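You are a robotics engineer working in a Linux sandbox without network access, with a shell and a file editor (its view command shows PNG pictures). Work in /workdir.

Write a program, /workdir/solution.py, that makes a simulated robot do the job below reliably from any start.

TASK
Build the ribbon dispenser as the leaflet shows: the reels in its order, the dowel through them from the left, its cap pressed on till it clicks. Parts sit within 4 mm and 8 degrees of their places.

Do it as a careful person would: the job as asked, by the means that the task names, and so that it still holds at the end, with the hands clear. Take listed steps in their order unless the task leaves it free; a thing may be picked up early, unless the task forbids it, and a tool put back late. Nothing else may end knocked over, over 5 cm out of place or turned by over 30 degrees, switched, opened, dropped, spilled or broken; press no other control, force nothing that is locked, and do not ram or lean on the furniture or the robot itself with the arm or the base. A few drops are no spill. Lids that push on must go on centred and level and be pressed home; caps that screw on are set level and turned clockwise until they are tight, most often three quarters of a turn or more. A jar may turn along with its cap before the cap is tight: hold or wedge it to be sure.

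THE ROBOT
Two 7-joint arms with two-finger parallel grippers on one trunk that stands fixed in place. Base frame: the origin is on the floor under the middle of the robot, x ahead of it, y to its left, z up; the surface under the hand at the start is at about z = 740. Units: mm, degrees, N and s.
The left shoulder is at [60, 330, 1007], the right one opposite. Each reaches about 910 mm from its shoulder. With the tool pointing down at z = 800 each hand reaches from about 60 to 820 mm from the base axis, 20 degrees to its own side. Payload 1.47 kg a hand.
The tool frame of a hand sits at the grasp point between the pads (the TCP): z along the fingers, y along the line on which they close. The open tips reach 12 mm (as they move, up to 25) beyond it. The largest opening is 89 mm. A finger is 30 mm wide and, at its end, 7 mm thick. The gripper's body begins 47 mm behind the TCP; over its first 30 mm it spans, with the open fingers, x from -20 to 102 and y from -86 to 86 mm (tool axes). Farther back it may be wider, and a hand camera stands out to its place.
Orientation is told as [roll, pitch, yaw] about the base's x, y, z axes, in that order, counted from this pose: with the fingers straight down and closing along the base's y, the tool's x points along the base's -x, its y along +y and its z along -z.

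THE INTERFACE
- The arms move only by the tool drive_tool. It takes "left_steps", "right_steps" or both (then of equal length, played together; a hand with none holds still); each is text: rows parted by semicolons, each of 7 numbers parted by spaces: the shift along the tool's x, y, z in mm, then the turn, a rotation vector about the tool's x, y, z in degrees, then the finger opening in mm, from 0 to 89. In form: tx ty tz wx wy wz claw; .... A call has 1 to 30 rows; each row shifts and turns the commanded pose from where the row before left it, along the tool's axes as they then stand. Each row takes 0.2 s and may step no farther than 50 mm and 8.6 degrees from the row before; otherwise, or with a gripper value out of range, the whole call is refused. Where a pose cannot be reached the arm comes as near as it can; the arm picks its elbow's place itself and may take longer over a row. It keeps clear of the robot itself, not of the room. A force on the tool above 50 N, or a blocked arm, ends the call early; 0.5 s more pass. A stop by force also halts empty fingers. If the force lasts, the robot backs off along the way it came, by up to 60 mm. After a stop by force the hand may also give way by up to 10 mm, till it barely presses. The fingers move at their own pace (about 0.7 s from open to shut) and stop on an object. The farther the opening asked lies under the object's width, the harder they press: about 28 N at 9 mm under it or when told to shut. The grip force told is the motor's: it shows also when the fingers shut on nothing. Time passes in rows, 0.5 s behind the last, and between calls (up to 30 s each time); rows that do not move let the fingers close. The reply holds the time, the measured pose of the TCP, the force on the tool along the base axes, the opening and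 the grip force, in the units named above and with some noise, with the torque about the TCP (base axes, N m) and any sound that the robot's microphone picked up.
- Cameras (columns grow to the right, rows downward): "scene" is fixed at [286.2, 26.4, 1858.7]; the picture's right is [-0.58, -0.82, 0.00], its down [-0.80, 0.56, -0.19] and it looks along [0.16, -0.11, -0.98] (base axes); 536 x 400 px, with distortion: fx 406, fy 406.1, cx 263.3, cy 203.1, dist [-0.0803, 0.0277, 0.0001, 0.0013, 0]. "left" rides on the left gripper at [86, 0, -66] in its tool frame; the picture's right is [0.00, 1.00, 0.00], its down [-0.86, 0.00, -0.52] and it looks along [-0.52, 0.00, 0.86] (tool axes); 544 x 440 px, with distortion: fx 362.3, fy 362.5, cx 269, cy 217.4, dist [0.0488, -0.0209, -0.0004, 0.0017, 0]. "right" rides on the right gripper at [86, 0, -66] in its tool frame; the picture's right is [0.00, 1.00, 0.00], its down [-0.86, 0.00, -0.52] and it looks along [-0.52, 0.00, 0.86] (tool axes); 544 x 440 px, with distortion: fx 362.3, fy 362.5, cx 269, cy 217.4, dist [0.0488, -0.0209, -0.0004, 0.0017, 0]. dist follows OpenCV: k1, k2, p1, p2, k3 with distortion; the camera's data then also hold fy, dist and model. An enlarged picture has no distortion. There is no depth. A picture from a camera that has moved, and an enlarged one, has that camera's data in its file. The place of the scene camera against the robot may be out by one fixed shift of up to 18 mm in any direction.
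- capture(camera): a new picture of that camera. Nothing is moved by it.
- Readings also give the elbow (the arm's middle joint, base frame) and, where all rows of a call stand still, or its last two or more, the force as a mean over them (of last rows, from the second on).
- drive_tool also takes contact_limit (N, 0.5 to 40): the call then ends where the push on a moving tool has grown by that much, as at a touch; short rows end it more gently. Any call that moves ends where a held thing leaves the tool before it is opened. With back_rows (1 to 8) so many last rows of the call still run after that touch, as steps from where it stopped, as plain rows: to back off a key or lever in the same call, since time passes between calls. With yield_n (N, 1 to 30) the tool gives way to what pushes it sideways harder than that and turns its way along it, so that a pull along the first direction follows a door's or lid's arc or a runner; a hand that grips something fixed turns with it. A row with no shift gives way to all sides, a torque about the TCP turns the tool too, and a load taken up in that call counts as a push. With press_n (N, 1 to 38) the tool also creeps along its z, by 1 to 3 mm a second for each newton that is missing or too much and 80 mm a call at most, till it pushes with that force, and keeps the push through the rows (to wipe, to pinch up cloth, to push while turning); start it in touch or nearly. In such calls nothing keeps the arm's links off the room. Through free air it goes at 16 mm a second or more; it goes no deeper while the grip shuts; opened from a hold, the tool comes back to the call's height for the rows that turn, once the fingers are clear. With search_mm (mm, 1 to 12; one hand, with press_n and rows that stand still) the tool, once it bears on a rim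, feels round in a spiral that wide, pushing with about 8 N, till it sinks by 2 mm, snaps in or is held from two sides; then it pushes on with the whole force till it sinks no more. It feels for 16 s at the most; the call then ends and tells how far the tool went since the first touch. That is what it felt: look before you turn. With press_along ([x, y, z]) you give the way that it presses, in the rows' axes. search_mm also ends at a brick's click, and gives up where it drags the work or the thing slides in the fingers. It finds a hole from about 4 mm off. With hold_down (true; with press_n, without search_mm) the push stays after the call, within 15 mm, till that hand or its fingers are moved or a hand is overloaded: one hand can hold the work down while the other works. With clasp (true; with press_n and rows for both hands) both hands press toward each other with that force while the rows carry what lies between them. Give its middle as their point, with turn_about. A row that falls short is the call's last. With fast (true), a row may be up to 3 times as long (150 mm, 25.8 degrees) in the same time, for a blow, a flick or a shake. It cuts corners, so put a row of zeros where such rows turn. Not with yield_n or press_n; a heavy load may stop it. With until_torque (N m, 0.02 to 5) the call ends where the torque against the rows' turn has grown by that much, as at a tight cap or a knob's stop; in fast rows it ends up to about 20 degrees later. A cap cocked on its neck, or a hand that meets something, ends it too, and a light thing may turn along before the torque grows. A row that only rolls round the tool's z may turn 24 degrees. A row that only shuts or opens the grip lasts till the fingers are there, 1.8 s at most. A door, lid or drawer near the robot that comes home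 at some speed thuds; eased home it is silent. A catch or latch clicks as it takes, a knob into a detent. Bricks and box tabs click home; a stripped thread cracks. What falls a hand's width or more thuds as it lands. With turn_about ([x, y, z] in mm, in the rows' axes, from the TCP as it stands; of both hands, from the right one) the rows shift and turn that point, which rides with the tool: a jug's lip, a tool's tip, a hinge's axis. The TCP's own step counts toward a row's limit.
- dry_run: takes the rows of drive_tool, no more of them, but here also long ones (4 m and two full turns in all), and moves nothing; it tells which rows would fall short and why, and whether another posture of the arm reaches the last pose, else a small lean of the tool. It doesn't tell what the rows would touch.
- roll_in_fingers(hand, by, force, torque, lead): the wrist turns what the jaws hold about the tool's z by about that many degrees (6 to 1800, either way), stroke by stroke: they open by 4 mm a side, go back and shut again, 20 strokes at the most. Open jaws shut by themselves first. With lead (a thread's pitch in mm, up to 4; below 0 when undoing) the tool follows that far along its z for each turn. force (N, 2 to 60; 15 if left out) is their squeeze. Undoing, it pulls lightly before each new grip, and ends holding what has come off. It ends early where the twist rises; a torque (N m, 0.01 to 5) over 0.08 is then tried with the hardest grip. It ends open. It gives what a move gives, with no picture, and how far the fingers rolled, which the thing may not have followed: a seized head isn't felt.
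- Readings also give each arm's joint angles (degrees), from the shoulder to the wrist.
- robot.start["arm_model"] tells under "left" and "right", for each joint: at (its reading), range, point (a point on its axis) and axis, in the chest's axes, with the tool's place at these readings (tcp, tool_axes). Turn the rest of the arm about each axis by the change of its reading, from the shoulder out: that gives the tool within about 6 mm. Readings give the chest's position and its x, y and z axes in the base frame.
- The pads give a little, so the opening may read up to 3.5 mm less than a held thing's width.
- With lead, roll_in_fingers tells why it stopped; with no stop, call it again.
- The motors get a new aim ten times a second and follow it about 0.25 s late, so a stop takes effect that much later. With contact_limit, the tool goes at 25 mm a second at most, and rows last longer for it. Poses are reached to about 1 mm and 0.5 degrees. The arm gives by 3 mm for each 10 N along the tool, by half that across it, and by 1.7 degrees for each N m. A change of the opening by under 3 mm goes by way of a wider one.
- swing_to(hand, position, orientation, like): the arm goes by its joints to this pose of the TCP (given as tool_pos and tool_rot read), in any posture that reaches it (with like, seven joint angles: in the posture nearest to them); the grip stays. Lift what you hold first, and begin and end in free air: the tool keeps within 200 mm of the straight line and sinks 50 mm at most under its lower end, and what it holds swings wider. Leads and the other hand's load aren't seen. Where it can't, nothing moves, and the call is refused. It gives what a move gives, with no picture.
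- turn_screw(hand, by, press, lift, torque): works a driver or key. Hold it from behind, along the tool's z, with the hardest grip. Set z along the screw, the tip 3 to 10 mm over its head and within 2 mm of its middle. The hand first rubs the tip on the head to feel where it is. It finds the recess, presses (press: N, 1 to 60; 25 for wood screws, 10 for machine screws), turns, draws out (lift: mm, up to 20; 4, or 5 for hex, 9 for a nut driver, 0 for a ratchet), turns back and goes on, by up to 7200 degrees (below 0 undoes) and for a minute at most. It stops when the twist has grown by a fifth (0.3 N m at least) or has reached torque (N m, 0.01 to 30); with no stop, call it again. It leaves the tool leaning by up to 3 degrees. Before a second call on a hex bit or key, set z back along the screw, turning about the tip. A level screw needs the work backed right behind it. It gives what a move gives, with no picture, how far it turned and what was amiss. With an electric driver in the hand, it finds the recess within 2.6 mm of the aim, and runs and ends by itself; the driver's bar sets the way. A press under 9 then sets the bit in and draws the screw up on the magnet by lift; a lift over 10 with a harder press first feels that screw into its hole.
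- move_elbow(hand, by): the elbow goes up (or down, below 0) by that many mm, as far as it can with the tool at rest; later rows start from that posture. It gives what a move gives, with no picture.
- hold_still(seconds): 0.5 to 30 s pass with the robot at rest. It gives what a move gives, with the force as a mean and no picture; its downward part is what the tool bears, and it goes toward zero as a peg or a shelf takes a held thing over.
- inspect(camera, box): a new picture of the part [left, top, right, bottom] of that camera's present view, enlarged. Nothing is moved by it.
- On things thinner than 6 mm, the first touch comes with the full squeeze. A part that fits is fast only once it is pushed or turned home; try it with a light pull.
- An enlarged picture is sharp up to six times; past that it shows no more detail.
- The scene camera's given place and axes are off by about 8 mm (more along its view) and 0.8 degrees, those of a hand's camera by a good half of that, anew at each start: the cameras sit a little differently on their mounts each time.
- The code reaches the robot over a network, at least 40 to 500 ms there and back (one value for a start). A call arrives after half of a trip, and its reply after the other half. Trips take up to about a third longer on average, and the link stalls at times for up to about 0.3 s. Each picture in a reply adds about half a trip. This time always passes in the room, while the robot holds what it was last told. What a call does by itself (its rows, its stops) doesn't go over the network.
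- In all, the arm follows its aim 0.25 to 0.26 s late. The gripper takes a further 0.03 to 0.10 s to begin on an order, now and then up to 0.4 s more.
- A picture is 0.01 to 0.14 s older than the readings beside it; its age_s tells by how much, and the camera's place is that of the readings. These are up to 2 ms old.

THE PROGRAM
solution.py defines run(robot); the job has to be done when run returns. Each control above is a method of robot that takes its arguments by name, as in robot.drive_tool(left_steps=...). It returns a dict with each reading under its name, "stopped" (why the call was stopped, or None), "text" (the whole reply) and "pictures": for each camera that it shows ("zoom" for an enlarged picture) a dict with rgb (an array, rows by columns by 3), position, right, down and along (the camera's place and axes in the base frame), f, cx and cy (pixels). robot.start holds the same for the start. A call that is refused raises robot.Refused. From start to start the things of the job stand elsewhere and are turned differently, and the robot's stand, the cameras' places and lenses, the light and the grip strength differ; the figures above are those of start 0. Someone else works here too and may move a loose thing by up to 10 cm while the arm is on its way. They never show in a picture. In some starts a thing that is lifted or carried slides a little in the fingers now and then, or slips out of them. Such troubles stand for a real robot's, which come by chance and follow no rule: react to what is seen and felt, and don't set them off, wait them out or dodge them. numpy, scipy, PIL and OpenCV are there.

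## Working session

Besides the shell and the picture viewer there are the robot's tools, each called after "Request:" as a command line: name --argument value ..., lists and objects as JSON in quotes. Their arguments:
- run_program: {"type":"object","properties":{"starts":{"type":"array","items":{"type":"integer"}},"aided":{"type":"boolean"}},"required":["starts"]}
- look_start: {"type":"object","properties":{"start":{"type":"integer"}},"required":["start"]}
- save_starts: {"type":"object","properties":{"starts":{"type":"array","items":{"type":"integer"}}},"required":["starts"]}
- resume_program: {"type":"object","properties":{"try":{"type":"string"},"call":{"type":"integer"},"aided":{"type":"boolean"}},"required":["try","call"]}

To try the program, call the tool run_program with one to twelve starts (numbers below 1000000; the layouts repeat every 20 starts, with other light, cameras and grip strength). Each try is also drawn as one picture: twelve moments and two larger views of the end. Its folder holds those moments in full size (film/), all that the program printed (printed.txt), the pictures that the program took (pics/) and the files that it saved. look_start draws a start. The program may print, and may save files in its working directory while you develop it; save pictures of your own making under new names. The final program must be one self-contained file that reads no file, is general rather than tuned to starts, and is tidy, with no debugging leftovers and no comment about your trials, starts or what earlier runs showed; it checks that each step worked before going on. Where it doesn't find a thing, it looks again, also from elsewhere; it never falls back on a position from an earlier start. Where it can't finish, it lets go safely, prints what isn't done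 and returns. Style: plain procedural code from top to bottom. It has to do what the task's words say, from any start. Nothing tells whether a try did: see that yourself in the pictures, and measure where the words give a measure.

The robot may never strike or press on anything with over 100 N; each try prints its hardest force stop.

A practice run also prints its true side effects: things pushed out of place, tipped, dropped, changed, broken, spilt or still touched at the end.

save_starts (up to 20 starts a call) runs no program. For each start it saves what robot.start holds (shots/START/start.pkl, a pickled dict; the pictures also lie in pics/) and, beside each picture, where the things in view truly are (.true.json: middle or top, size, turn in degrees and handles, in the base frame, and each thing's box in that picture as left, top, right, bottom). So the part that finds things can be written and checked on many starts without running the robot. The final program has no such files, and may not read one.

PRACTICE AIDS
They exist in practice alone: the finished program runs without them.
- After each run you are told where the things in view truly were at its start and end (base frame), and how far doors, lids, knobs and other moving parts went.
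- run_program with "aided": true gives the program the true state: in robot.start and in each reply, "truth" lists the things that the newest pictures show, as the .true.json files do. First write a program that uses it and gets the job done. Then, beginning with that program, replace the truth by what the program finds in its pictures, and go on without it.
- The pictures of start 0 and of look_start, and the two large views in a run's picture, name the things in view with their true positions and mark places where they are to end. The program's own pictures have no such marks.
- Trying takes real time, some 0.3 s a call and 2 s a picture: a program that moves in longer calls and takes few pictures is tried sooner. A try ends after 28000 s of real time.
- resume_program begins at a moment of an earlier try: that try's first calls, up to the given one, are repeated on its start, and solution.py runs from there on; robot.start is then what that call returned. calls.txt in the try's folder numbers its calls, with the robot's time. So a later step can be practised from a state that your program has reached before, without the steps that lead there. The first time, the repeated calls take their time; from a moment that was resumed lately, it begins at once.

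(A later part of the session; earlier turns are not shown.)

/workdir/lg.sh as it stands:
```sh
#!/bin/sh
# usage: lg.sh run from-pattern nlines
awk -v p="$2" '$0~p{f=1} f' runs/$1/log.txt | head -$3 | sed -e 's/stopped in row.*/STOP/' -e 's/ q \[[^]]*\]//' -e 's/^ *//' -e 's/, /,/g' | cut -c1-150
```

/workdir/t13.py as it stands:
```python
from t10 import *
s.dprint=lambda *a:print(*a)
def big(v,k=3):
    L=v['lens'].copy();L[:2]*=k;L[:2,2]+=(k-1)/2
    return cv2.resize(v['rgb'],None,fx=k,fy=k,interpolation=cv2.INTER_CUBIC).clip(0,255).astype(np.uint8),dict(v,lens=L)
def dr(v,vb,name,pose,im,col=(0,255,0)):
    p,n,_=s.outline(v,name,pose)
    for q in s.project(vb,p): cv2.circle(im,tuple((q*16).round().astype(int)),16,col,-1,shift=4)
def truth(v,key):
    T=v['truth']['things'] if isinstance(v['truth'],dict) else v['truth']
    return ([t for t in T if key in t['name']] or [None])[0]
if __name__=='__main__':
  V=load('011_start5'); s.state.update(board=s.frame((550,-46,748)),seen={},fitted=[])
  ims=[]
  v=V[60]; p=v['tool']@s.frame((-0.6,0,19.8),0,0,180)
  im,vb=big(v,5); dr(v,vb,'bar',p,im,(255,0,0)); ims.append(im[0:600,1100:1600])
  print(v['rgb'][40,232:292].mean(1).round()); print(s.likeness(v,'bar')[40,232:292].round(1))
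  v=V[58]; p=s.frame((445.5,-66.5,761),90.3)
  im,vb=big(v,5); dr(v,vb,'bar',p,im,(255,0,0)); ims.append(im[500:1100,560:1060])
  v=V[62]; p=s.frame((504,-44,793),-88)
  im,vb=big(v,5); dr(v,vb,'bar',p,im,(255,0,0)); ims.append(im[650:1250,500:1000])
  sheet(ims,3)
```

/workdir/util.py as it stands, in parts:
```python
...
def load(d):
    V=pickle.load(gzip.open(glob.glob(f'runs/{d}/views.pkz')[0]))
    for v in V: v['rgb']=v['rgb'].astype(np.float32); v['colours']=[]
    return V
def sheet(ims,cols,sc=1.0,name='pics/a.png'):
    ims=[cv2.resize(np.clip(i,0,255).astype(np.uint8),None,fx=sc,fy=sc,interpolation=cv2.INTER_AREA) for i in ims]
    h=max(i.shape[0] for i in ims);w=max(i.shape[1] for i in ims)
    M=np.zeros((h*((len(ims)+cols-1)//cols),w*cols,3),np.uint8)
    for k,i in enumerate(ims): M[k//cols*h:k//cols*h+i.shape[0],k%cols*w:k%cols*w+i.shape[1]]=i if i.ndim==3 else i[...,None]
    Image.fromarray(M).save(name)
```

```bash
cd /workdir; sed -n 1,330p src/f_steps.py
```

```text
# ---------------------------------------------------------------- handling

def vary(*choices):
    """The first choice, and the next one each time that the step has gone wrong."""
    return choices[state["attempt"] % len(choices)]


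def take(hand, name, pose, views, grasp, gap):
    """Comes down on the thing, after one more look from just above it, and shuts the fingers on it."""
    hold = np.linalg.inv(pose) @ grasp
    state["grip"][hand] = gap
    travel(hand, backed(grasp, 45), height=BOARD_Z + 120)
    if name != "stand":
        close = masked(name, [picture(hand)])
        before = pose  # DEBUG
        pose, _ = fit(name, pose, masked(name, views) + close, (5, 5, 5, 0, 3, 5), pose, 10)
        _, score = fit(name, pose, close, (1, 1, 1, 0, 1, 1), pose, 4)
        dprint("again", name, round(float(score), 2), between(before, pose).round(1), show(pose))  # DEBUG
        if score < 0.4:
            raise Failed(f"the {name} is no longer where it was seen")
    settle(hand, backed(pose @ hold, 45))
    shut_on(hand, name, pose, pose @ hold)


def held_width(name, seat):
    """How wide the thing is between the fingers: reels are held by faces or rim, the dowel by head or shaft."""
    if name in REELS:
        return 18 if abs(seat[1, 0]) > 0.5 else 2 * REEL_RADIUS
    return 24 if name == "cap" or name == "dowel" and abs(seat[0, 3]) > 103 else 10


def shut_on(hand, name, pose, grasp):
    if not move(hand, grasp, pace=6, contact_limit=6):
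        settle(hand, grasp)
    elif between(grasp, tool(hand))[2] > -4:
        move(hand, backed(tool(hand), 1.5))
    else:
        move(hand, backed(grasp, 45), pace=10)
        raise Failed(f"the fingers met something on the way to the {name}")
    seat = np.linalg.inv(grasp) @ pose
    width, gap = held_width(name, seat), state["grip"][hand]
    grip(hand, 0)
    if not holds(hand, width):
        grip(hand, gap)
        raise Failed(f"the fingers missed the {name}")
    seat[[0, 2], 3] -= between(grasp, tool(hand))[[0, 2]]
    state["load"][hand] = {"name": name, "seat": seat, "width": width, "from": pose, "gap": gap}


def take_upended(hand, name, pose, views, gap, depth, lean=0):
    """Takes a round part that lies on a face, or leans, across its rim, with the fingers where there is room."""
    pose = levelled(pose @ frame(yaw=180 * (tilt(pose) < 0)))
    hold = backed(frame(pitch=-90 - max(lean, 60 - tilt(pose))), tip_reach(gap - 11) - depth)
    poses = [pose @ frame(roll=roll) for roll in (range(0, 360, 20) if tilt(pose) > 75 else (0, 20, -20))]
    poses = [pose for pose in poses if posture(hand, pose @ hold) is not None]
    if not poses:
        raise Failed(f"the {name} is out of reach")
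    poses.sort(key=lambda pose: clutter(views, pose @ hold, gap) + abs(wrist_yaw(hand, pose @ hold) - 180) / 2000)
    pose = vary(*poses)
    take(hand, name, pose, views, pose @ hold, gap)
    move(hand, raised(tool(hand), 45), pace=15)


def tool_for(hand, pose):
    """The tool pose that brings the carried thing to this pose."""
    return pose @ np.linalg.inv(state["load"][hand]["seat"])


def remeasure(hand, views):
    """Finds how the carried thing sits in the fingers now."""
    load = state["load"][hand]
    slack = {"dowel": (6, 1.5, 6, 0, 6, 1), "bar": (6, 0.3, 1, 0, 2, 0)}.get(load["name"], (6, 0.3, 6, 0, 4, 0))
    pose, score = fit(load["name"], carried(hand), views, slack, tool(hand), 18)
    dprint("held", load["name"], round(float(score), 2), between(tool(hand) @ frame(load["seat"][:3, 3]), pose @ frame() @ np.linalg.inv(load["seat"]) @ frame(load["seat"][:3, 3])).round(1))  # DEBUG
    if score < 0.45:
        raise Failed(f"the {load['name']} can't be made out in the fingers")
    load["seat"] = np.linalg.inv(tool(hand)) @ pose


def lower(hand, goal):
    """Goes down to the goal, trimming the aim just above it. Returns how far above it a touch held the hand up."""
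    if not move(hand, raised(goal, 9), pace=5, contact_limit=4):
        settle(hand, raised(goal, 9))
        if not move(hand, goal, pace=3, contact_limit=4):
            return 0.0
    return tool(hand)[2, 3] - goal[2, 3]


def let_go(hand, gap=None):
    state["seen"][state["load"][hand]["name"]] = carried(hand)
    load = state["load"].pop(hand)
    grip(hand, gap or load["gap"])
    move(hand, backed(tool(hand), 45), pace=15)
    state["grip"][hand] = 89


def put_back(hand):
    """Sets the carried thing down where it was taken from."""
    load = state["load"][hand]
    goal = tool_for(hand, load["from"])
    if np.linalg.norm(between(tool(hand), goal)[:3]) > 10:
        if "way out" in load:
            move(hand, load.pop("way out"), pace=8)
        travel(hand, raised(goal, 45))
        lower(hand, goal)
    let_go(hand)


def free_hands():
    """After a step went wrong: both hands end empty and above the work."""
    for hand in SIDE:
        for tries_left in (2, 1, 0):
            try:
                if hand in state["load"]:
                    put_back(hand) if tries_left else let_go(hand)
                if state["grip"][hand] == 0:
                    grip(hand, opening(hand) + 5)
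                rise(hand, BOARD_Z + 120)
                state["grip"][hand] = 89
                break
            except (Failed, state["robot"].Refused) as trouble:
                print("While clearing up:", trouble)


# ---------------------------------------------------------------- the stand

def building_place():
    """Between the racks and the parts' rests, facing the robot, as near its middle as may be."""
    return state["board"] @ frame((-15, np.clip(-state["board"][1, 3], -85, 5), 0), -90)


def stands_well(stand):
    off = between(building_place(), stand)
    return np.linalg.norm(off[:2]) < 15 and abs(off[5]) < 7 and np.abs(off[2:5]).max() < 1.5


def place_stand():
    """Lifts the stand by an end wall and sets it down with its front toward the robot."""
    goal = building_place()
    _, stand, _ = locate("stand")
    if stands_well(stand):
        return
    options = []
    for hand in SIDE:
        for end in (1,) if state["fitted"] else (-1, 1):
            for yaw in (90, -90):
                hold = tool_at((86 * end, 0, WALL_TOP), yaw)
                for part in (1, 0.5):
                    aim = goal @ frame(yaw=between(goal, stand)[5] * (1 - part))
                    joints = [posture(hand, raised(pose @ hold, up)) for pose in (stand, aim) for up in (0, 80)]
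                    if all(j is not None for j in joints):
                        outside = carry(np.linalg.inv(state["board"]) @ stand, (110 * end, 0, 0))
                        camera = carry(np.linalg.inv(state["board"]) @ stand @ hold, (102, 0, 0))
                        cost = (max(abs(j[6]) for j in joints) / 10 + 40 * (1 - part) + max(0, camera[0] - 200)
                                + max(0, abs(outside[1]) - 130) * (outside[0] > 30) + max(0, 60 - joints[0][3]))
                        options.append((cost, hand, hold, aim))
    if not options:
        raise Failed("the stand is out of reach")
    options.sort(key=lambda option: option[0])
    _, hand, hold, aim = options[state["attempt"] // 2 % len(options)]
    _, seen, views = locate("stand", hand)
    if np.linalg.norm(between(stand, seen)) > 10:
        raise Failed("the stand has been moved")
    take(hand, "stand", seen, views, seen @ hold, 20 if state["fitted"] else 34)
    turn = wrist_yaw(hand, aim @ hold) - wrist_yaw(hand, seen @ hold)
    path = [frame(seen[:3, 3] + part * (aim[:3, 3] - seen[:3, 3]) + (0, 0, 72), heading(seen) + part * turn) @ hold
            for part in np.linspace(0, 1, 2 + int(abs(turn) // 15))]
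    follow(hand, path + [raised(aim @ hold, 15)], pace=25)
    move(hand, raised(aim @ hold, -2), pace=3, contact_limit=5)
    let_go(hand)
    state["seen"]["stand"] = aim
    locate("stand", hand)


# ---------------------------------------------------------------- the reels

def hand_over(giver):
    """The other hand takes by its faces the reel that this one holds by its rim. Returns that hand."""
    taker, reel = OTHER[giver], state["load"][giver]["name"]
    travel(giver, tool_at((470, 30 * SIDE[giver], BOARD_Z + 170), -90 * SIDE[giver], -50))
    views = [picture(giver)]
    remeasure(giver, views)
    pose = carried(giver)
    grasps = sorted((backed(pose @ frame(yaw=yaw), REEL_HOLD) for yaw in (90, -90)), key=lambda grasp: -grasp[0, 0])
    take(taker, reel, pose, views, first_in_reach(taker, grasps), 36)
    spare = carry(state["board"], (85, np.clip(-state["board"][1, 3], -85, 85), REEL_RADIUS))
    state["load"][taker]["from"] = backed(tool_at(spare, 180, 25), REEL_HOLD) @ state["load"][taker]["seat"]
    let_go(giver)
    return taker


def place_reel(reel):
    hand, pose, views = locate(reel)
    if at_place(reel, pose):
        state["fitted"].append(reel)
        return
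    if abs(tilt(pose)) > 30:
        take_upended(hand, reel, pose, views, 66, 7)
        hand = hand_over(hand)
    else:
        grasps = (backed(pose @ tool_at((0, 0, 0), yaw - heading(pose), pitch), REEL_HOLD)
                  for pitch in (vary(15, 15, -10, 35), 30, 0, 48) for yaw in yaws_across(hand, pose))
        take(hand, reel, pose, views, first_in_reach(hand, grasps), vary(36, 27, 44))
        move(hand, raised(tool(hand), 45), pace=15)
    for _ in range(2):
        _, stand, views = locate("stand", hand)
        remeasure(hand, views)
        centre = state["load"][hand]["seat"][:3, 3] * (1, 0, 1)
        place = home(stand, reel)
        # The fingers don't fit between two reels: they stop just over the neighbours and the reel slides home.
        rest = REEL_RADIUS + tip_reach(18) + 2 - centre[2]
        goal = first_in_reach(hand, (raised(tool_at(place[:3, 3], yaw, pitch), rest / np.cos(np.radians(pitch))) @ frame(-centre)
                                     for yaw in yaws_across(hand, place) for pitch in (0, 15, 30)))
        travel(hand, raised(goal, 55), height=BOARD_Z + 140)
        height = 55
        for shift in (0, 1.3, -1.3):
            aim = frame(shift * stand[:3, 0]) @ goal
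            settle(hand, raised(aim, height))
            short = lower(hand, aim)
            dprint("above", between(aim, tool(hand)).round(1), round(short, 1))  # DEBUG
            if short < 1:
                let_go(hand, 23)
                confirm(hand, reel)
                return
            height = max(9, short + 5)
        move(hand, raised(goal, 55), pace=15)
    raise Failed(f"the {reel} reel doesn't go into its slot")


# ---------------------------------------------------------------- the dowel and its cap

def on_axle(pose):
    """Whether the dowel or the cap is in line with the holes in the stand's walls."""
    return np.linalg.norm(carry(np.linalg.inv(home(state["seen"]["stand"], "dowel")), pose[:3, 3])[1:]) < 9


def dowel_grasp(pose):
    return first_in_reach("left", (pose @ tool_at((-106, 0, tip_reach(24) - 9), yaw) for yaw in (0, 180)))


def dowel_spot():
    """A free place on the board to lay the dowel down."""
    return state["board"] @ frame((-12, 260, 12), -90)


def clear_dowel(pose, views):
    """Takes a dowel whose head is hemmed in by the shaft, where there is most room, and lays it in the open."""
    grasps = [pose @ tool_at((x, 0, tip_reach(10) - 2), yaw) for x in range(-60, 101, 20) for yaw in (0, 180)]
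    grasps.sort(key=lambda grasp: clutter(views, grasp, 24))
    take("left", "dowel", pose, views, first_in_reach("left", grasps), vary(20, 16))
    state["load"]["left"]["from"] = dowel_spot()
    move("left", raised(tool("left"), 60), pace=15)
    put_back("left")


def thread_dowel():
    """The left hand pushes the dowel in while the right hand's fingers back the far wall."""
    _, pose, views = locate("dowel", "left")
    if at_place("dowel", pose):
        state["fitted"].append("dowel")
        return
    if state["attempt"] and not on_axle(pose) and clutter(views, dowel_grasp(pose), 40) > vary(0.15, 0.15, 0.15, 2):
        clear_dowel(pose, views)
        return
    take("left", "dowel", pose, views, dowel_grasp(pose), vary(44, 34))
    stand = state["seen"]["stand"]
    ready = frame((-212, AXLE_Y, HOLE_Z))
    if on_axle(pose):
        state["load"]["left"]["from"] = dowel_spot()
        move("left", tool_for("left", stand @ ready), pace=8)
    else:
        move("left", raised(tool("left"), 60), pace=15)
        travel("left", tool_for("left", stand @ ready), height=BOARD_Z + 100)
    for shift in ((0, 0), (0, -1.5), (1.5, 0), (-1.5, 0)):
        views = []
        for pitch, x in ((35, -90), (0, -110), (20, -40)):
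            travel("right", viewpoint(carry(stand, (x, 0, 26)), 180, pitch, 235))
            views.append(picture("right"))
        seen, score = find("stand", views[::-2], stand)
        if not score or np.linalg.norm(between(stand, seen)) > 15:
            raise Failed("the stand has been moved")
        state["seen"]["stand"] = stand = seen
        remeasure("left", views)
        state["grip"]["right"] = 40
        backing = first_in_reach("right", (stand @ tool_at((WALL_OUT + 17.5, AXLE_Y, 22 + tip_reach(40)), yaw) for yaw in (180, 0)))
        travel("right", raised(backing, 45))
        if move("right", backing, pace=6, contact_limit=5):
            raise Failed("the fingers met something beside the stand")
        start = stand @ frame((0, *shift)) @ ready
        move("left", tool_for("left", start))
        settle("left", tool_for("left", start))
        state["load"]["left"]["way out"] = tool("left")
        for ahead in (70, 140, 195, 209):
            if move("left", tool_for("left", start @ frame((ahead, 0, 0))), pace=5, contact_limit=4):
                break
        short = PLACES["dowel"][0] - between(stand, carried("left"))[0]
        dprint("in", round(short, 1), between(stand, carried("left")).round(1))  # DEBUG
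        move("right", raised(backing, 50), pace=15)
        state["grip"]["right"] = 89
        if short < 4:
            let_go("left")
            confirm("right", "dowel")
            return
        move("left", state["load"]["left"].pop("way out"), pace=8)
    raise Failed("the dowel doesn't go through")


def lay_cap(pose, views):
    """Lays a cap that leans, or stands on its end, on its side to the right of the stand."""
    upended = abs(tilt(pose)) > 45
    if upended:
        take_upended("right", "cap", pose, views, 36, 3, lean=18)
    else:
        grasps = (tool_at(raised(pose, 22)[:3, 3], heading(pose) + yaw) for yaw in vary((0, 180), (180, 0)))
        take("right", "cap", pose, views, first_in_reach("right", grasps), 34)
    spot = carry(state["seen"]["stand"], (170, 35, 15))
    centre = state["load"]["right"]["seat"][:3, 3]
    aims = [tool_at(spot, yaw, 45) for yaw in (225, 270)] if upended else [tool_at(spot, 90)]
    above = first_in_reach("right", (raised(aim @ frame(-centre), 130) for aim in aims))
    if not swing("right", above):
        raise Failed("the cap can't be brought to a free place")
    move("right", raised(above, -100))
    lower("right", raised(above, -130))
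    let_go("right")


def cap_grasp(pose):
    """The fingers are wider than the cap is long, so they stand out at its closed end, away from the wall."""
```

```bash
cd /workdir; sed -n 330,560p src/f_steps.py; cat src/dbg.py src/z_wrap.py; cat util.py t20.py
```

```text
    """The fingers are wider than the cap is long, so they stand out at its closed end, away from the wall."""
    return first_in_reach("right", (pose @ tool_at((6, 0, tip_reach(24) - 4), yaw) for yaw in (180, 0)))


def hole_first(pose, views):
    """The cap's pose, turned round if a look at one end shows that its x points toward the hole."""
    travel("right", backed(cap_grasp(pose), 50), height=BOARD_Z + 120)
    view = picture("right")
    pose, _ = fit("cap", pose, masked("cap", views + [view]), (5, 5, 5, 0, 3, 5), pose, 10)
    ahead = between(pose, view["pose"])[0] > 0
    return pose @ frame(yaw=180) if shows_hole(view, pose) == ahead else pose


def hold_dowel():
    dowel = state["seen"]["dowel"]
    state["grip"]["left"] = 44
    grasp = dowel_grasp(dowel)
    travel("left", backed(grasp, 45))
    settle("left", backed(grasp, 45))
    shut_on("left", "dowel", dowel, grasp)


def slide_cap_on():
    """Carries the cap to the dowel's tip and slides it on as far as it goes lightly, the left hand holding the dowel."""
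    stand, load = state["seen"]["stand"], state["load"]["right"]
    move("right", raised(tool("right"), 25), pace=15)
    place = stand @ frame((between(stand, state["seen"]["dowel"])[0] + 107, AXLE_Y, 33.7))
    along, across = between(place, carried("right"))[:2]
    clear_way = along > 40 and abs(across) < 65
    travel("right", tool_for("right", place @ frame((30, 0, 0))), height=BOARD_Z + (55 if clear_way else 105))
    hold_dowel()
    remeasure("right", [picture("right")])
    for shift in ((0, 0), (0, 2), (2, 0), (-2, 0), (0, -2)):
        load["way out"] = tool_for("right", place @ frame((22, *shift)))
        move("right", load["way out"])
        settle("right", load["way out"])
        move("right", tool_for("right", place @ frame((3, *shift))), pace=2, contact_limit=4)
        dprint("on", between(place, carried("right")).round(1))  # DEBUG
        if between(place, carried("right"))[0] < 8:
            return
    raise Failed("the cap doesn't go on the dowel")


def squeeze(by):
    """Both hands move toward each other. Returns the force between them and whether a click was heard."""
    clicked = False
    line = tool("left")[:3, 3] - tool("right")[:3, 3]
    line = line * (1, 1, 0) / np.linalg.norm(line[:2])
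    for hand in SIDE:
        drive(hand, [np.r_[-SIDE[hand] * by * line @ tool(hand)[:3, :3], 0, 0, 0], np.zeros(6), np.zeros(6)])
        clicked |= any(sound in state["reading"]["text"] for sound in ("snap", "click"))
    forces = np.subtract(state["reading"]["left_wrist_force"], state["reading"]["right_wrist_force"])
    return forces @ line / 2, clicked


def press_cap():
    """The left hand holds the dowel's head while the right hand presses the cap on and tries it with a pull."""
    _, stand, views = locate("stand", "right")
    if not seated("dowel", views):
        raise Failed("the dowel is not at its place")
    _, pose, views = locate("cap", "right")
    if abs(tilt(pose)) > 12:
        lay_cap(pose, views)
        return
    pose = frame(pose[:3, 3], heading(stand) + wrap(heading(pose) - heading(stand), 180))
    on_dowel = on_axle(pose) and abs(between(home(stand, "cap"), pose)[0]) < 15
    if not on_dowel:
        pose = hole_first(pose, views)
    take("right", "cap", pose, views, cap_grasp(pose), vary(40, 32))
    hold_dowel() if on_dowel else slide_cap_on()
    clicked = False
    for _ in range(16):
        force, click = squeeze(2)
        clicked |= click
        dprint("   press", round(force, 1), clicked)  # DEBUG
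        if force > (12 if clicked else 20):
            break
    span = np.linalg.norm(between(tool("left"), tool("right"))[:3])
    for _ in range(14):
        force, _ = squeeze(-2)
        parted = np.linalg.norm(between(tool("left"), tool("right"))[:3]) - span
        dprint("   pull", round(force, 1), round(parted, 1))  # DEBUG
        if force < -2.5 or parted > 5:
            break
    if force > -2.5:
        raise Failed("the cap didn't click home")
    squeeze(-force * 0.7)
    let_go("right")
    let_go("left")
    confirm("right", "cap")


# ---------------------------------------------------------------- the guide bar

def on_walls(pose):
    """Whether the bar lies over the notches with one end, or both, still up on the walls."""
    local = np.linalg.inv(home(state["seen"]["stand"], "bar")) @ pose
    return np.abs(local[:2, 3]).max() < 6 and local[2, 3] > 2 and abs(local[0, 0]) > np.cos(np.radians(6))


def lay_bar(hand, pose, views, over):
    """Fetches the bar and lays it on the walls, over the notches. Returns the tool's pose there."""
    along = 55 * np.sign(tilt(pose)) if abs(tilt(pose)) > 6 else vary(0, 0, 50, -50)  # the high end, if it leans
    grasps = [pose @ tool_at((along, 0, 0), yaw) @ frame((8, 0, 3.5 - tip_reach(10))) for yaw in (0, 180)]
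    grasps.sort(key=lambda grasp: abs(wrist_yaw(hand, grasp) - 180 - bearing(hand, grasp[:3, 3])))
    take(hand, "bar", pose, views, first_in_reach(hand, grasps), vary(22, 15))
    load = state["load"][hand]
    move(hand, raised(tool(hand), 60), pace=15)
    travel(hand, raised(over @ frame((-load["seat"][0, 3], 0, 0)), 18), height=BOARD_Z + 100)
    remeasure(hand, [picture(hand)])
    over = over @ frame((-load["seat"][0, 3], 0, 0))
    settle(hand, raised(over, 18))
    settle(hand, raised(over, 2.5 + lower(hand, raised(over, 2))))
    state["seen"]["bar"] = carried(hand)
    del state["load"][hand]
    return over


def shift_bar(hand, pose, over):
    """Pushes a bar that lies on the walls to their middle, and on till an end that has dropped in is home."""
    stand = state["seen"]["stand"]
    local = np.linalg.inv(home(stand, "bar")) @ pose
    slope = tilt(local) * np.sign(local[0, 0])
    start = frame(local[1, 3] * stand[:3, 1]) @ over
    state["grip"][hand] = 17
    travel(hand, raised(start, 25), height=BOARD_Z + 100)
    settle(hand, raised(start, 25))
    if lower(hand, start) > 2:
        raise Failed("the fingers met something on the way to the bar")
    grip(hand, 0)
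    over = frame((-2 * np.sign(slope) * (abs(slope) > 2) - local[0, 3]) * stand[:3, 0]) @ over
    move(hand, over, pace=1)
    return over


def place_bar():
    """The bar fits closely, so it is laid on the walls and swept to and fro till its ends drop into the notches."""
    hand = near_hand(state["seen"].get("bar", state["board"])[:3, 3])
    for _ in range(6):
        _, stand, views = locate("stand", hand)
        pose = in_stand("bar", views)
        if pose is None or not (at_place("bar", pose) or on_walls(pose)):
            _, pose, views = locate("bar", hand)
        if at_place("bar", pose):
            state["fitted"].append("bar")
            return
        yaws = sorted((0, 180), key=lambda yaw: abs(wrap(heading(stand) + yaw - 180 - bearing(hand, stand[:3, 3]))))
        over = first_in_reach(hand, (stand @ tool_at((0, NOTCH_Y, WALL_TOP + 0.8 + tip_reach(10)), yaw) for yaw in yaws))
        over = shift_bar(hand, pose, over) if on_walls(pose) else lay_bar(hand, pose, views, over)
        grip(hand, 12.5)
        settle(hand, over)
        move(hand, *(frame(y * stand[:3, 1]) @ over for y in (-3.8, 3.2, -3.8, 3.2, 0)), pace=2)
        move(hand, raised(over, 45), pace=15)
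        state["grip"][hand] = 89
    raise Failed("the guide bar doesn't go into the notches")


# ---------------------------------------------------------------- the whole job

def review(hand, names):
    """Looks at the stand. Of these parts, only those that are seen at their places stay counted as fitted."""
    hand, stand, views = locate("stand", hand)
    amiss = [name for name in names if not seated(name, views)]
    if amiss:
        views = look_at(hand, carry(stand, (0, 0, 26)), [yaws_across(hand, stand)[0] + 20 * SIDE[hand]], 260, 2)
        amiss = [name for name in amiss if not seated(name, views)]
    state["fitted"] = [name for name in state["fitted"] if name not in amiss]


def confirm(hand, name):
    state["fitted"].append(name)
    review(hand, [name])
    if name not in state["fitted"]:
        raise Failed(f"the {name} is not at its place")


def loose_parts():
    """The fitted parts that no later part locks in."""
    locked = (REELS if "dowel" in state["fitted"] else []) + (["dowel", "cap"] if "cap" in state["fitted"] else [])
    return [name for name in state["fitted"] if name not in locked]


def prepare():
    if "board" not in state:
        for hand in SIDE:
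            if not swing(hand, tool_at((vary(420, 470, 380), 330 * SIDE[hand], 1100), 180, 20)):
                raise Failed(f"the {hand} arm can't get to its first pose")
        find_board()
    for hand in SIDE:
        if hand not in state["mount"]:
            calibrate(hand)
    if not state["seen"]:
        survey()


def next_step():
    prepare()
    if state["attempt"] and state["fitted"]:
        review(None, loose_parts())
    name = next(name for name in PLACES if name not in state["fitted"])
    if "stand" not in state["seen"] or not stands_well(state["seen"]["stand"]) and REELS[-1] not in state["fitted"]:
        place_stand()
    elif name in REELS:
        place_reel(name)
    else:
        {"dowel": thread_dowel, "cap": press_cap, "bar": place_bar}[name]()


def run(robot):
    start = robot.start
    state.update(robot=robot, reading=start, arms=start["arm_model"], chest=np.array(start["chest position"]),
                 grip={"left": 89, "right": 89}, mount={}, load={}, seen={}, fitted=[], attempt=0)
    begin(robot)  # DEBUG
    for _ in range(40):
        try:
            next_step()
            state["attempt"] = 0
        except (Failed, robot.Refused) as trouble:
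            print("Trouble:", trouble)
            dprint("TROUBLE", state["reading"]["t"], trouble)  # DEBUG
            state["attempt"] += 1
            free_hands()
        if len(state["fitted"]) == len(PLACES) or state["attempt"] > 5:
            break
    for hand in SIDE:
        try:
            park(hand)
        except (Failed, robot.Refused) as trouble:
            print("While drawing back:", trouble)
    missing = [name for name in PLACES if name not in state["fitted"]]
    print("Not done: " + ", ".join(missing) if missing else "The dispenser is built.")

import pickle
KEPT = []
def dprint(*a):
    with open('log.txt', 'a') as f: print(*a, file=f)
def log(hand, r):
    extra = [l for l in r['text'].split('\n') if not l.startswith(('left', 'right', 'chest', 't:', 'stopped'))]
    dprint('   ', hand[0], r['t'], r[hand + '_tool_pos'], r[hand + '_tool_rot'], 'F', r[hand + '_wrist_force'], 'g', r[hand + '_finger_gap'], r[hand + '_finger_force'],
          'q', [round(v) for v in r[hand + '_joint angles']], r['stopped'] or '', extra or '')
def keep(hand, view):
    KEPT.append(dict(view, colours=None, rgb=view['rgb'].astype(np.uint8), hidden=view['hidden'].copy(), hand=hand, tool=tool(hand), gap=opening(hand), t=state['reading']['t'],
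                     truth=state.get('truth')))
    dprint('    picture', len(KEPT) - 1, hand)
def dump():
    import gzip
    with gzip.open('views.pkz', 'wb', compresslevel=1) as f: pickle.dump(KEPT, f)
def begin(robot):
    pass
def show(p):
    return None if p is None else (p[:3, 3].round(1).tolist(), Rotation.from_matrix(p[:3, :3]).as_euler('xyz', degrees=True).round(1).tolist())

_run = run
def run(robot):
    try: _run(robot)
    finally: dump()
import gzip,pickle,numpy as np,cv2,glob
from PIL import Image
def load(d):
    V=pickle.load(gzip.open(glob.glob(f'runs/{d}/views.pkz')[0]))
    for v in V: v['rgb']=v['rgb'].astype(np.float32); v['colours']=[]
    return V
def sheet(ims,cols,sc=1.0,name='pics/a.png'):
    ims=[cv2.resize(np.clip(i,0,255).astype(np.uint8),None,fx=sc,fy=sc,interpolation=cv2.INTER_AREA) for i in ims]
    h=max(i.shape[0] for i in ims);w=max(i.shape[1] for i in ims)
    M=np.zeros((h*((len(ims)+cols-1)//cols),w*cols,3),np.uint8)
    for k,i in enumerate(ims): M[k//cols*h:k//cols*h+i.shape[0],k%cols*w:k%cols*w+i.shape[1]]=i if i.ndim==3 else i[...,None]
    Image.fromarray(M).save(name)
from t13 import *
import re
def prep(d):
    V=load(d);b=truth(V[-1],'board') or truth(V[9],'board')
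    s.state.update(board=s.frame(b['centre'][:2]+[748]),seen={},fitted=[]);return V
def key(n): return {'dowel':'long dowel','bar':'guide bar','cap':'dowel cap','stand':'ribbon stand'}.get(n,n+' satin')
if __name__=='__main__':
  ims=[]
  for d,k,n in (('011_start0',12,'red'),('011_start2',13,'red'),('011_start5',18,'orange'),('011_start2',46,'dowel'),('012_start13',29,'green')):
    V=prep(d);v=V[k];p,sc=s.find(n,[v]);im=v['rgb'].astype(np.uint8)
    if p is not None: draw(v,n,p,im)
    ims.append(im)
  V=prep('012_start4');v=V[-1];s.state['fitted']=list(s.PLACES)
  m=re.findall(r'find stand [\d.]+ \((\[.*?\]), (\[.*?\])\)',open('runs/012_start4/log.txt').read())[-1]
  st=s.frame(eval(m[0]),eval(m[1])[2]);s.seated('bar',st,[v]);c=s.covered(v,st,'bar',s.PLACES)
  im=v['rgb'].astype(np.uint8);im[c['hidden']>0]//=2;draw(c,'bar',s.state['seen']['bar'],im);ims.append(im)
  print(s.filled(c,s.likeness(v,'bar'),'bar',s.state['seen']['bar']))
  sheet(ims,3,0.9)
```

```bash
cd /workdir; grep -nE "leant|hardest|blocked|REFUSED" runs/021_start*/log.txt runs/021_start*/calls.txt | head; grep -nE "held cap|hole|TROUBLE|again cap|find cap" runs/021_start26/log.txt | head -40; echo; ./lg.sh 021_start26 "^hole" 22; echo; grep -nE "held cap|hole|TROUBLE|again cap|find cap|^on|press|pull" runs/021_start32/log.txt | head -70
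```

```text
88:find cap laid out 1.0 ([550.7, -281.8, 762.0], [0.0, -0.0, 0.1])
89:find cap laid out 0.97 ([548.5, -282.6, 762.0], [0.0, 0.0, 89.6])
90:find cap anyhow 0.75 ([692.8, 185.3, 787.0], [0.0, -0.0, 89.0])
469:find cap hint 0.97 ([549.3, -282.3, 762.1], [-0.6, 9.1, -0.4])
472:hole 0.162
475:again cap 0.9 [-0.  -0.   0.   0.  -2.3  0.4] ([549.4, -282.2, 762.7], [0.0, -8.7, 178.9])
496:held cap 0.29 [-7.2  0.   6.5  0.   0.4 -0. ]
497:TROUBLE 575.0 the cap can't be made out in the fingers
542:find cap hint 0.94 ([551.1, -281.3, 760.4], [0.7, -9.4, 178.9])
545:hole 0.146
548:again cap 0.65 [-0.1 -0.2 -0.6  0.   3.4  0.4] ([551.1, -281.4, 762.7], [0.1, 5.3, -1.6])
567:held cap 0.34 [-3.9  0.   3.2 -0.   0.3 -0. ]
568:TROUBLE 663.6 the cap can't be made out in the fingers
613:find cap hint 0.91 ([551.4, -280.9, 760.8], [-0.8, 9.7, -1.5])
616:hole 0.107
619:again cap 0.72 [ 0.  -0.1  0.   0.   0.1 -0.4] ([551.9, -280.9, 763.0], [0.1, 0.2, -2.5])
640:held cap 0.33 [-3.3 -0.   3.   0.   0.2 -0. ]
641:TROUBLE 752.1 the cap can't be made out in the fingers
686:find cap hint 0.94 ([551.4, -279.2, 760.1], [-0.6, 10.0, -2.0])
689:hole 0.136
692:again cap 0.67 [ 0.2 -0.1  1.   0.   0.5 -2.1] ([552.1, -279.2, 763.5], [0.0, 1.1, -5.6])
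713:held cap 0.33 [-3.6  0.   5.   0.   0.3  0. ]
714:TROUBLE 840.3 the cap can't be made out in the fingers
757:find cap hint 0.93 ([551.1, -278.2, 760.9], [-0.0, 9.6, -5.9])
760:hole 0.154
763:again cap 0.67 [ 0.1 -0.   0.1 -0.  -1.  -0.5] ([551.6, -278.1, 763.5], [-0.0, -2.2, 172.4])
783:held cap 0.25 [-5.1  0.   4.6 -0.   0.3  0. ]
784:TROUBLE 924.7 the cap can't be made out in the fingers
829:find cap hint 0.96 ([551.0, -276.7, 761.1], [0.7, -9.7, 172.3])
832:hole 0.203
835:again cap 0.69 [ 0.2  0.1 -0.3  0.  -1.4  0.1] ([551.2, -276.7, 763.1], [-0.0, -2.9, 170.8])
854:held cap 0.26 [-3.8 -0.   4.9  0.  -0.   0. ]
855:TROUBLE 1012.0 the cap can't be made out in the fingers

hole 0.162
r 543.8 [551.0,-282.4,828.8] [0.2,-6.4,178.4] F [0.4,-0.3,-0.6] g 39.9 0.0  
picture 72 right
again cap 0.9 [-0.  -0.   0.   0.  -2.3  0.4] ([549.4,-282.2,762.7],[0.0,-8.7,178.9])
r 545.2 [553.6,-282.1,828.2] [-0.2,-8.5,179.0] F [0.0,1.4,-0.5] g 39.9 0.1  
r 548.3 [545.3,-281.6,783.1] [0.1,-9.0,178.9] F [0.2,-0.1,-0.1] g 39.9 0.1  
r 549.4 [546.4,-281.9,783.2] [-0.2,-8.5,178.9] F [0.7,-0.1,0.9] g 39.9 0.1  
r 550.8 [546.4,-281.9,783.2] [-0.2,-8.5,178.9] F [-0.1,-0.4,0.4] g 21.8 28.2  
r 552.5 [547.1,-282.0,809.3] [-0.2,-8.5,178.9] F [0.7,-0.3,-0.1] g 21.8 28.7  
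r 554.7 [559.3,-250.4,807.1] [0.1,-6.1,-155.1] F [0.7,-0.2,-0.8] g 21.8 28.1  
r 557.1 [578.1,-200.3,804.8] [-0.4,-2.4,-116.1] F [-0.3,-0.2,1.1] g 21.8 27.7  
r 559.4 [590.3,-168.3,801.0] [0.2,0.0,-90.4] F [0.5,0.6,0.2] g 21.8 28.1  
swing
l 562.8 [591.7,80.8,908.3] [-0.1,0.0,-90.1] F [-0.3,0.1,-0.2] g 89.0 0.0  
l 564.5 [590.1,79.8,841.3] [0.1,-0.1,-90.1] F [0.3,0.4,0.5] g 43.8 0.1  
l 565.5 [592.3,81.2,840.5] [0.1,-0.1,-90.1] F [0.1,0.1,-0.3] g 43.8 0.1  
l 566.6 [590.8,80.9,842.0] [0.0,0.1,-90.5] F [-0.2,0.6,-0.7] g 43.8 0.1  
l 567.6 [590.9,80.8,840.4] [0.0,0.1,-90.4] F [-0.2,0.3,-0.2] g 43.8 0.0  
l 570.6 [592.1,81.7,795.5] [0.0,0.1,-89.9] F [0.0,0.3,0.0] g 43.8 0.1  
l 571.7 [592.4,80.5,795.6] [0.0,0.1,-89.9] F [-0.2,0.3,0.2] g 43.8 0.1  
l 572.7 [590.8,80.7,796.7] [0.0,0.1,-90.5] F [0.8,-0.2,-0.7] g 43.8 0.0  
l 573.8 [591.2,80.5,795.2] [-0.1,-0.3,-90.2] F [0.4,-0.7,-0.1] g 43.8 0.1  

88:find cap laid out 0.96 ([399.6, -240.8, 762.0], [-0.0, 0.0, 90.1])
89:find cap laid out 1.0 ([399.8, -243.3, 762.0], [0.0, 0.0, 89.6])
90:find cap anyhow 0.74 ([576.3, 225.6, 762.0], [0.0, -0.0, 90.5])
453:find cap hint 0.93 ([399.9, -240.6, 763.5], [-0.3, 0.9, 89.8])
459:hole 0.019
462:again cap 0.97 [ 0.1  0.1  0.1 -0.  -0.4  0. ] ([400.3, -240.7, 764.0], [-0.0, -1.4, -90.6])
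482:held cap 0.94 [-0.9  0.2 -0.2  0.   0.5  0. ]
485:on [ 3.3  0.1  0.6 -0.1  0.1  0.1]
488:   press 1.5 False
491:   press 3.7 False
494:   press 6.8 False
497:   press 9.8 True
500:   press 12.0 True
503:   press 13.7 True
506:   pull 10.1 0.1
509:   pull 6.7 0.0
512:   pull 3.1 0.2
515:   pull -0.3 0.1
518:   pull 0.2 4.4
521:   pull 0.3 8.6
522:TROUBLE 564.3 the cap didn't click home
565:find cap hint 0.98 ([399.2, -243.3, 763.8], [0.0, -0.9, -91.1])
571:hole 0.017
574:again cap 0.99 [ 0.   0.2  0.3  0.  -0.3  0. ] ([399.4, -243.3, 764.2], [0.0, -1.1, -90.9])
594:held cap 0.95 [ 0.6  0.2 -0.1 -0.   0.4  0. ]
598:on [ 2.   0.7 -0.7  0.1 -0.5 -0.3]
601:   press 1.6 False
604:   press 3.9 False
607:   press 7.9 False
610:   press 10.4 True
613:   press 13.4 True
616:   pull 9.4 -0.1
619:   pull 7.7 -0.1
622:   pull 4.2 0.4
625:   pull -0.6 0.4
628:   pull -4.5 0.6
```

```bash
cd /workdir; ./lg.sh 021_start32 "^on " 48; grep -n picture runs/021_start26/log.txt | sed -n 68,76p; cat > t30.py <<'E'
from t20 import *
V=load('021_start26')
sheet([V[k]['rgb'] for k in (69,70,71,72,73)]+[V[-1]['rgb']],3,1.0)
E
rm -f pics/a.png; python t30.py
```

```text
on [ 3.3  0.1  0.6 -0.1  0.1  0.1]
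l 536.8 [440.9,108.6,796.1] [-0.1,-0.2,-89.3] F [-0.1,0.1,0.6] g 23.3 28.1  
r 537.9 [442.5,-111.1,802.3] [0.1,-0.5,90.7] F [-0.1,-1.2,-0.1] g 23.7 27.6  
press 1.5 False
l 539.1 [440.5,107.5,796.5] [-0.1,0.0,-89.3] F [-0.7,2.6,0.9] g 23.3 27.7  
r 540.3 [442.8,-111.6,802.3] [0.2,-0.3,90.6] F [2.1,-3.6,0.4] g 23.7 28.0  
press 3.7 False
l 541.5 [441.1,107.3,796.2] [-0.2,0.0,-89.3] F [-1.8,5.8,1.0] g 23.3 27.6  
r 542.7 [443.0,-111.5,802.0] [0.2,-0.1,90.5] F [0.9,-7.2,-0.3] g 23.7 27.4  
press 6.8 False
l 543.9 [440.6,107.2,796.3] [-0.2,0.3,-89.1] F [-0.1,8.9,0.8] g 23.3 28.0  
r 545.1 [442.5,-110.7,801.5] [0.3,0.0,90.5] F [1.5,-9.4,-0.4] g 23.7 28.1  ['heard: snap']
press 9.8 True
l 546.3 [441.1,107.1,796.1] [-0.2,0.4,-89.2] F [-0.7,10.6,2.9] g 23.7 27.9  
r 547.6 [443.0,-110.8,801.0] [0.3,0.1,90.4] F [0.3,-13.0,0.0] g 23.7 28.0  
press 12.0 True
l 548.8 [441.1,106.9,796.1] [-0.3,0.5,-89.0] F [-1.2,14.8,4.7] g 23.7 27.8  
r 550.0 [442.9,-108.9,801.0] [0.4,0.1,90.4] F [0.8,-13.0,0.6] g 23.7 28.0  
press 13.7 True
l 551.2 [441.3,107.0,796.2] [-0.3,0.6,-89.1] F [-2.0,12.4,3.0] g 23.7 27.8  
r 552.4 [443.0,-109.0,801.1] [0.2,0.0,90.4] F [0.3,-8.9,-0.7] g 23.7 27.7  
pull 10.1 0.1
l 553.6 [441.4,106.8,796.3] [-0.2,0.7,-89.0] F [-1.7,9.0,0.5] g 23.7 28.0  
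r 554.8 [443.0,-109.4,801.4] [0.2,-0.1,90.5] F [0.9,-6.2,-0.7] g 23.7 27.5  
pull 6.7 0.0
l 556.0 [441.3,106.6,796.2] [0.0,0.5,-89.1] F [-0.1,3.3,0.5] g 23.7 28.0  
r 557.2 [442.7,-109.4,801.5] [0.2,-0.2,90.5] F [0.4,-2.6,-0.8] g 23.7 27.6  
pull 3.1 0.2
l 558.4 [441.1,106.8,796.2] [0.0,0.3,-89.1] F [0.0,1.9,0.4] g 23.7 28.0  
r 559.5 [443.1,-109.6,801.5] [0.2,-0.4,90.6] F [-0.8,0.2,-1.3] g 23.7 28.1  
pull -0.3 0.1
l 560.7 [441.4,108.8,796.9] [0.0,0.2,-89.1] F [0.1,0.7,0.1] g 23.7 27.7  ['heard: pop']
r 561.9 [442.9,-111.4,802.2] [0.1,-0.6,90.7] F [-0.1,0.2,-0.5] g 23.7 28.2  
pull 0.2 4.4
l 563.1 [441.3,110.8,796.8] [0.0,0.2,-89.2] F [-0.2,-0.9,-0.1] g 23.7 28.2  
r 564.3 [443.5,-113.5,802.0] [0.1,-0.6,90.8] F [-0.4,-0.5,-0.8] g 23.7 27.8  
pull 0.3 8.6
TROUBLE 564.3 the cap didn't click home
l 565.5 [441.4,110.8,796.7] [0.0,0.2,-89.1] F [0.0,0.0,0.1] g 43.9 0.1  
l 567.3 [440.2,111.0,842.3] [0.0,0.2,-89.1] F [0.1,0.2,-0.3] g 43.9 0.0  
l 568.9 [440.7,110.8,867.7] [-0.1,0.3,-89.1] F [0.3,0.1,0.3] g 88.8 0.0  
r 570.7 [443.0,-130.9,802.1] [-0.3,-0.2,90.8] F [-0.7,-0.3,0.2] g 23.7 27.7  
r 573.7 [399.9,-249.2,830.0] [-0.1,0.7,89.5] F [-0.2,-0.3,0.5] g 23.7 28.0  
r 576.4 [400.5,-245.1,791.7] [-0.1,0.7,89.5] F [0.0,-0.2,0.6] g 23.7 27.3  
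r 577.4 [399.6,-247.3,793.8] [0.3,1.1,89.0] F [0.1,-0.1,-0.6] g 23.7 27.9  
r 578.5 [400.2,-246.6,793.8] [-0.1,0.7,89.5] F [0.0,0.3,0.0] g 23.7 27.8  
r 580.3 [400.9,-246.6,784.2] [-0.1,0.7,89.5] F [-1.0,0.2,0.9] g 23.7 27.8 STOP
r 581.5 [400.9,-246.6,784.2] [-0.1,0.7,89.5] F [-0.7,-0.9,-0.8] g 39.8 0.1  
458:    picture 67 right
460:    picture 68 right
466:    picture 69 right
468:    picture 70 right
471:    picture 71 right
474:    picture 72 right
495:    picture 73 right
520:    picture 74 left
522:    picture 75 left
```

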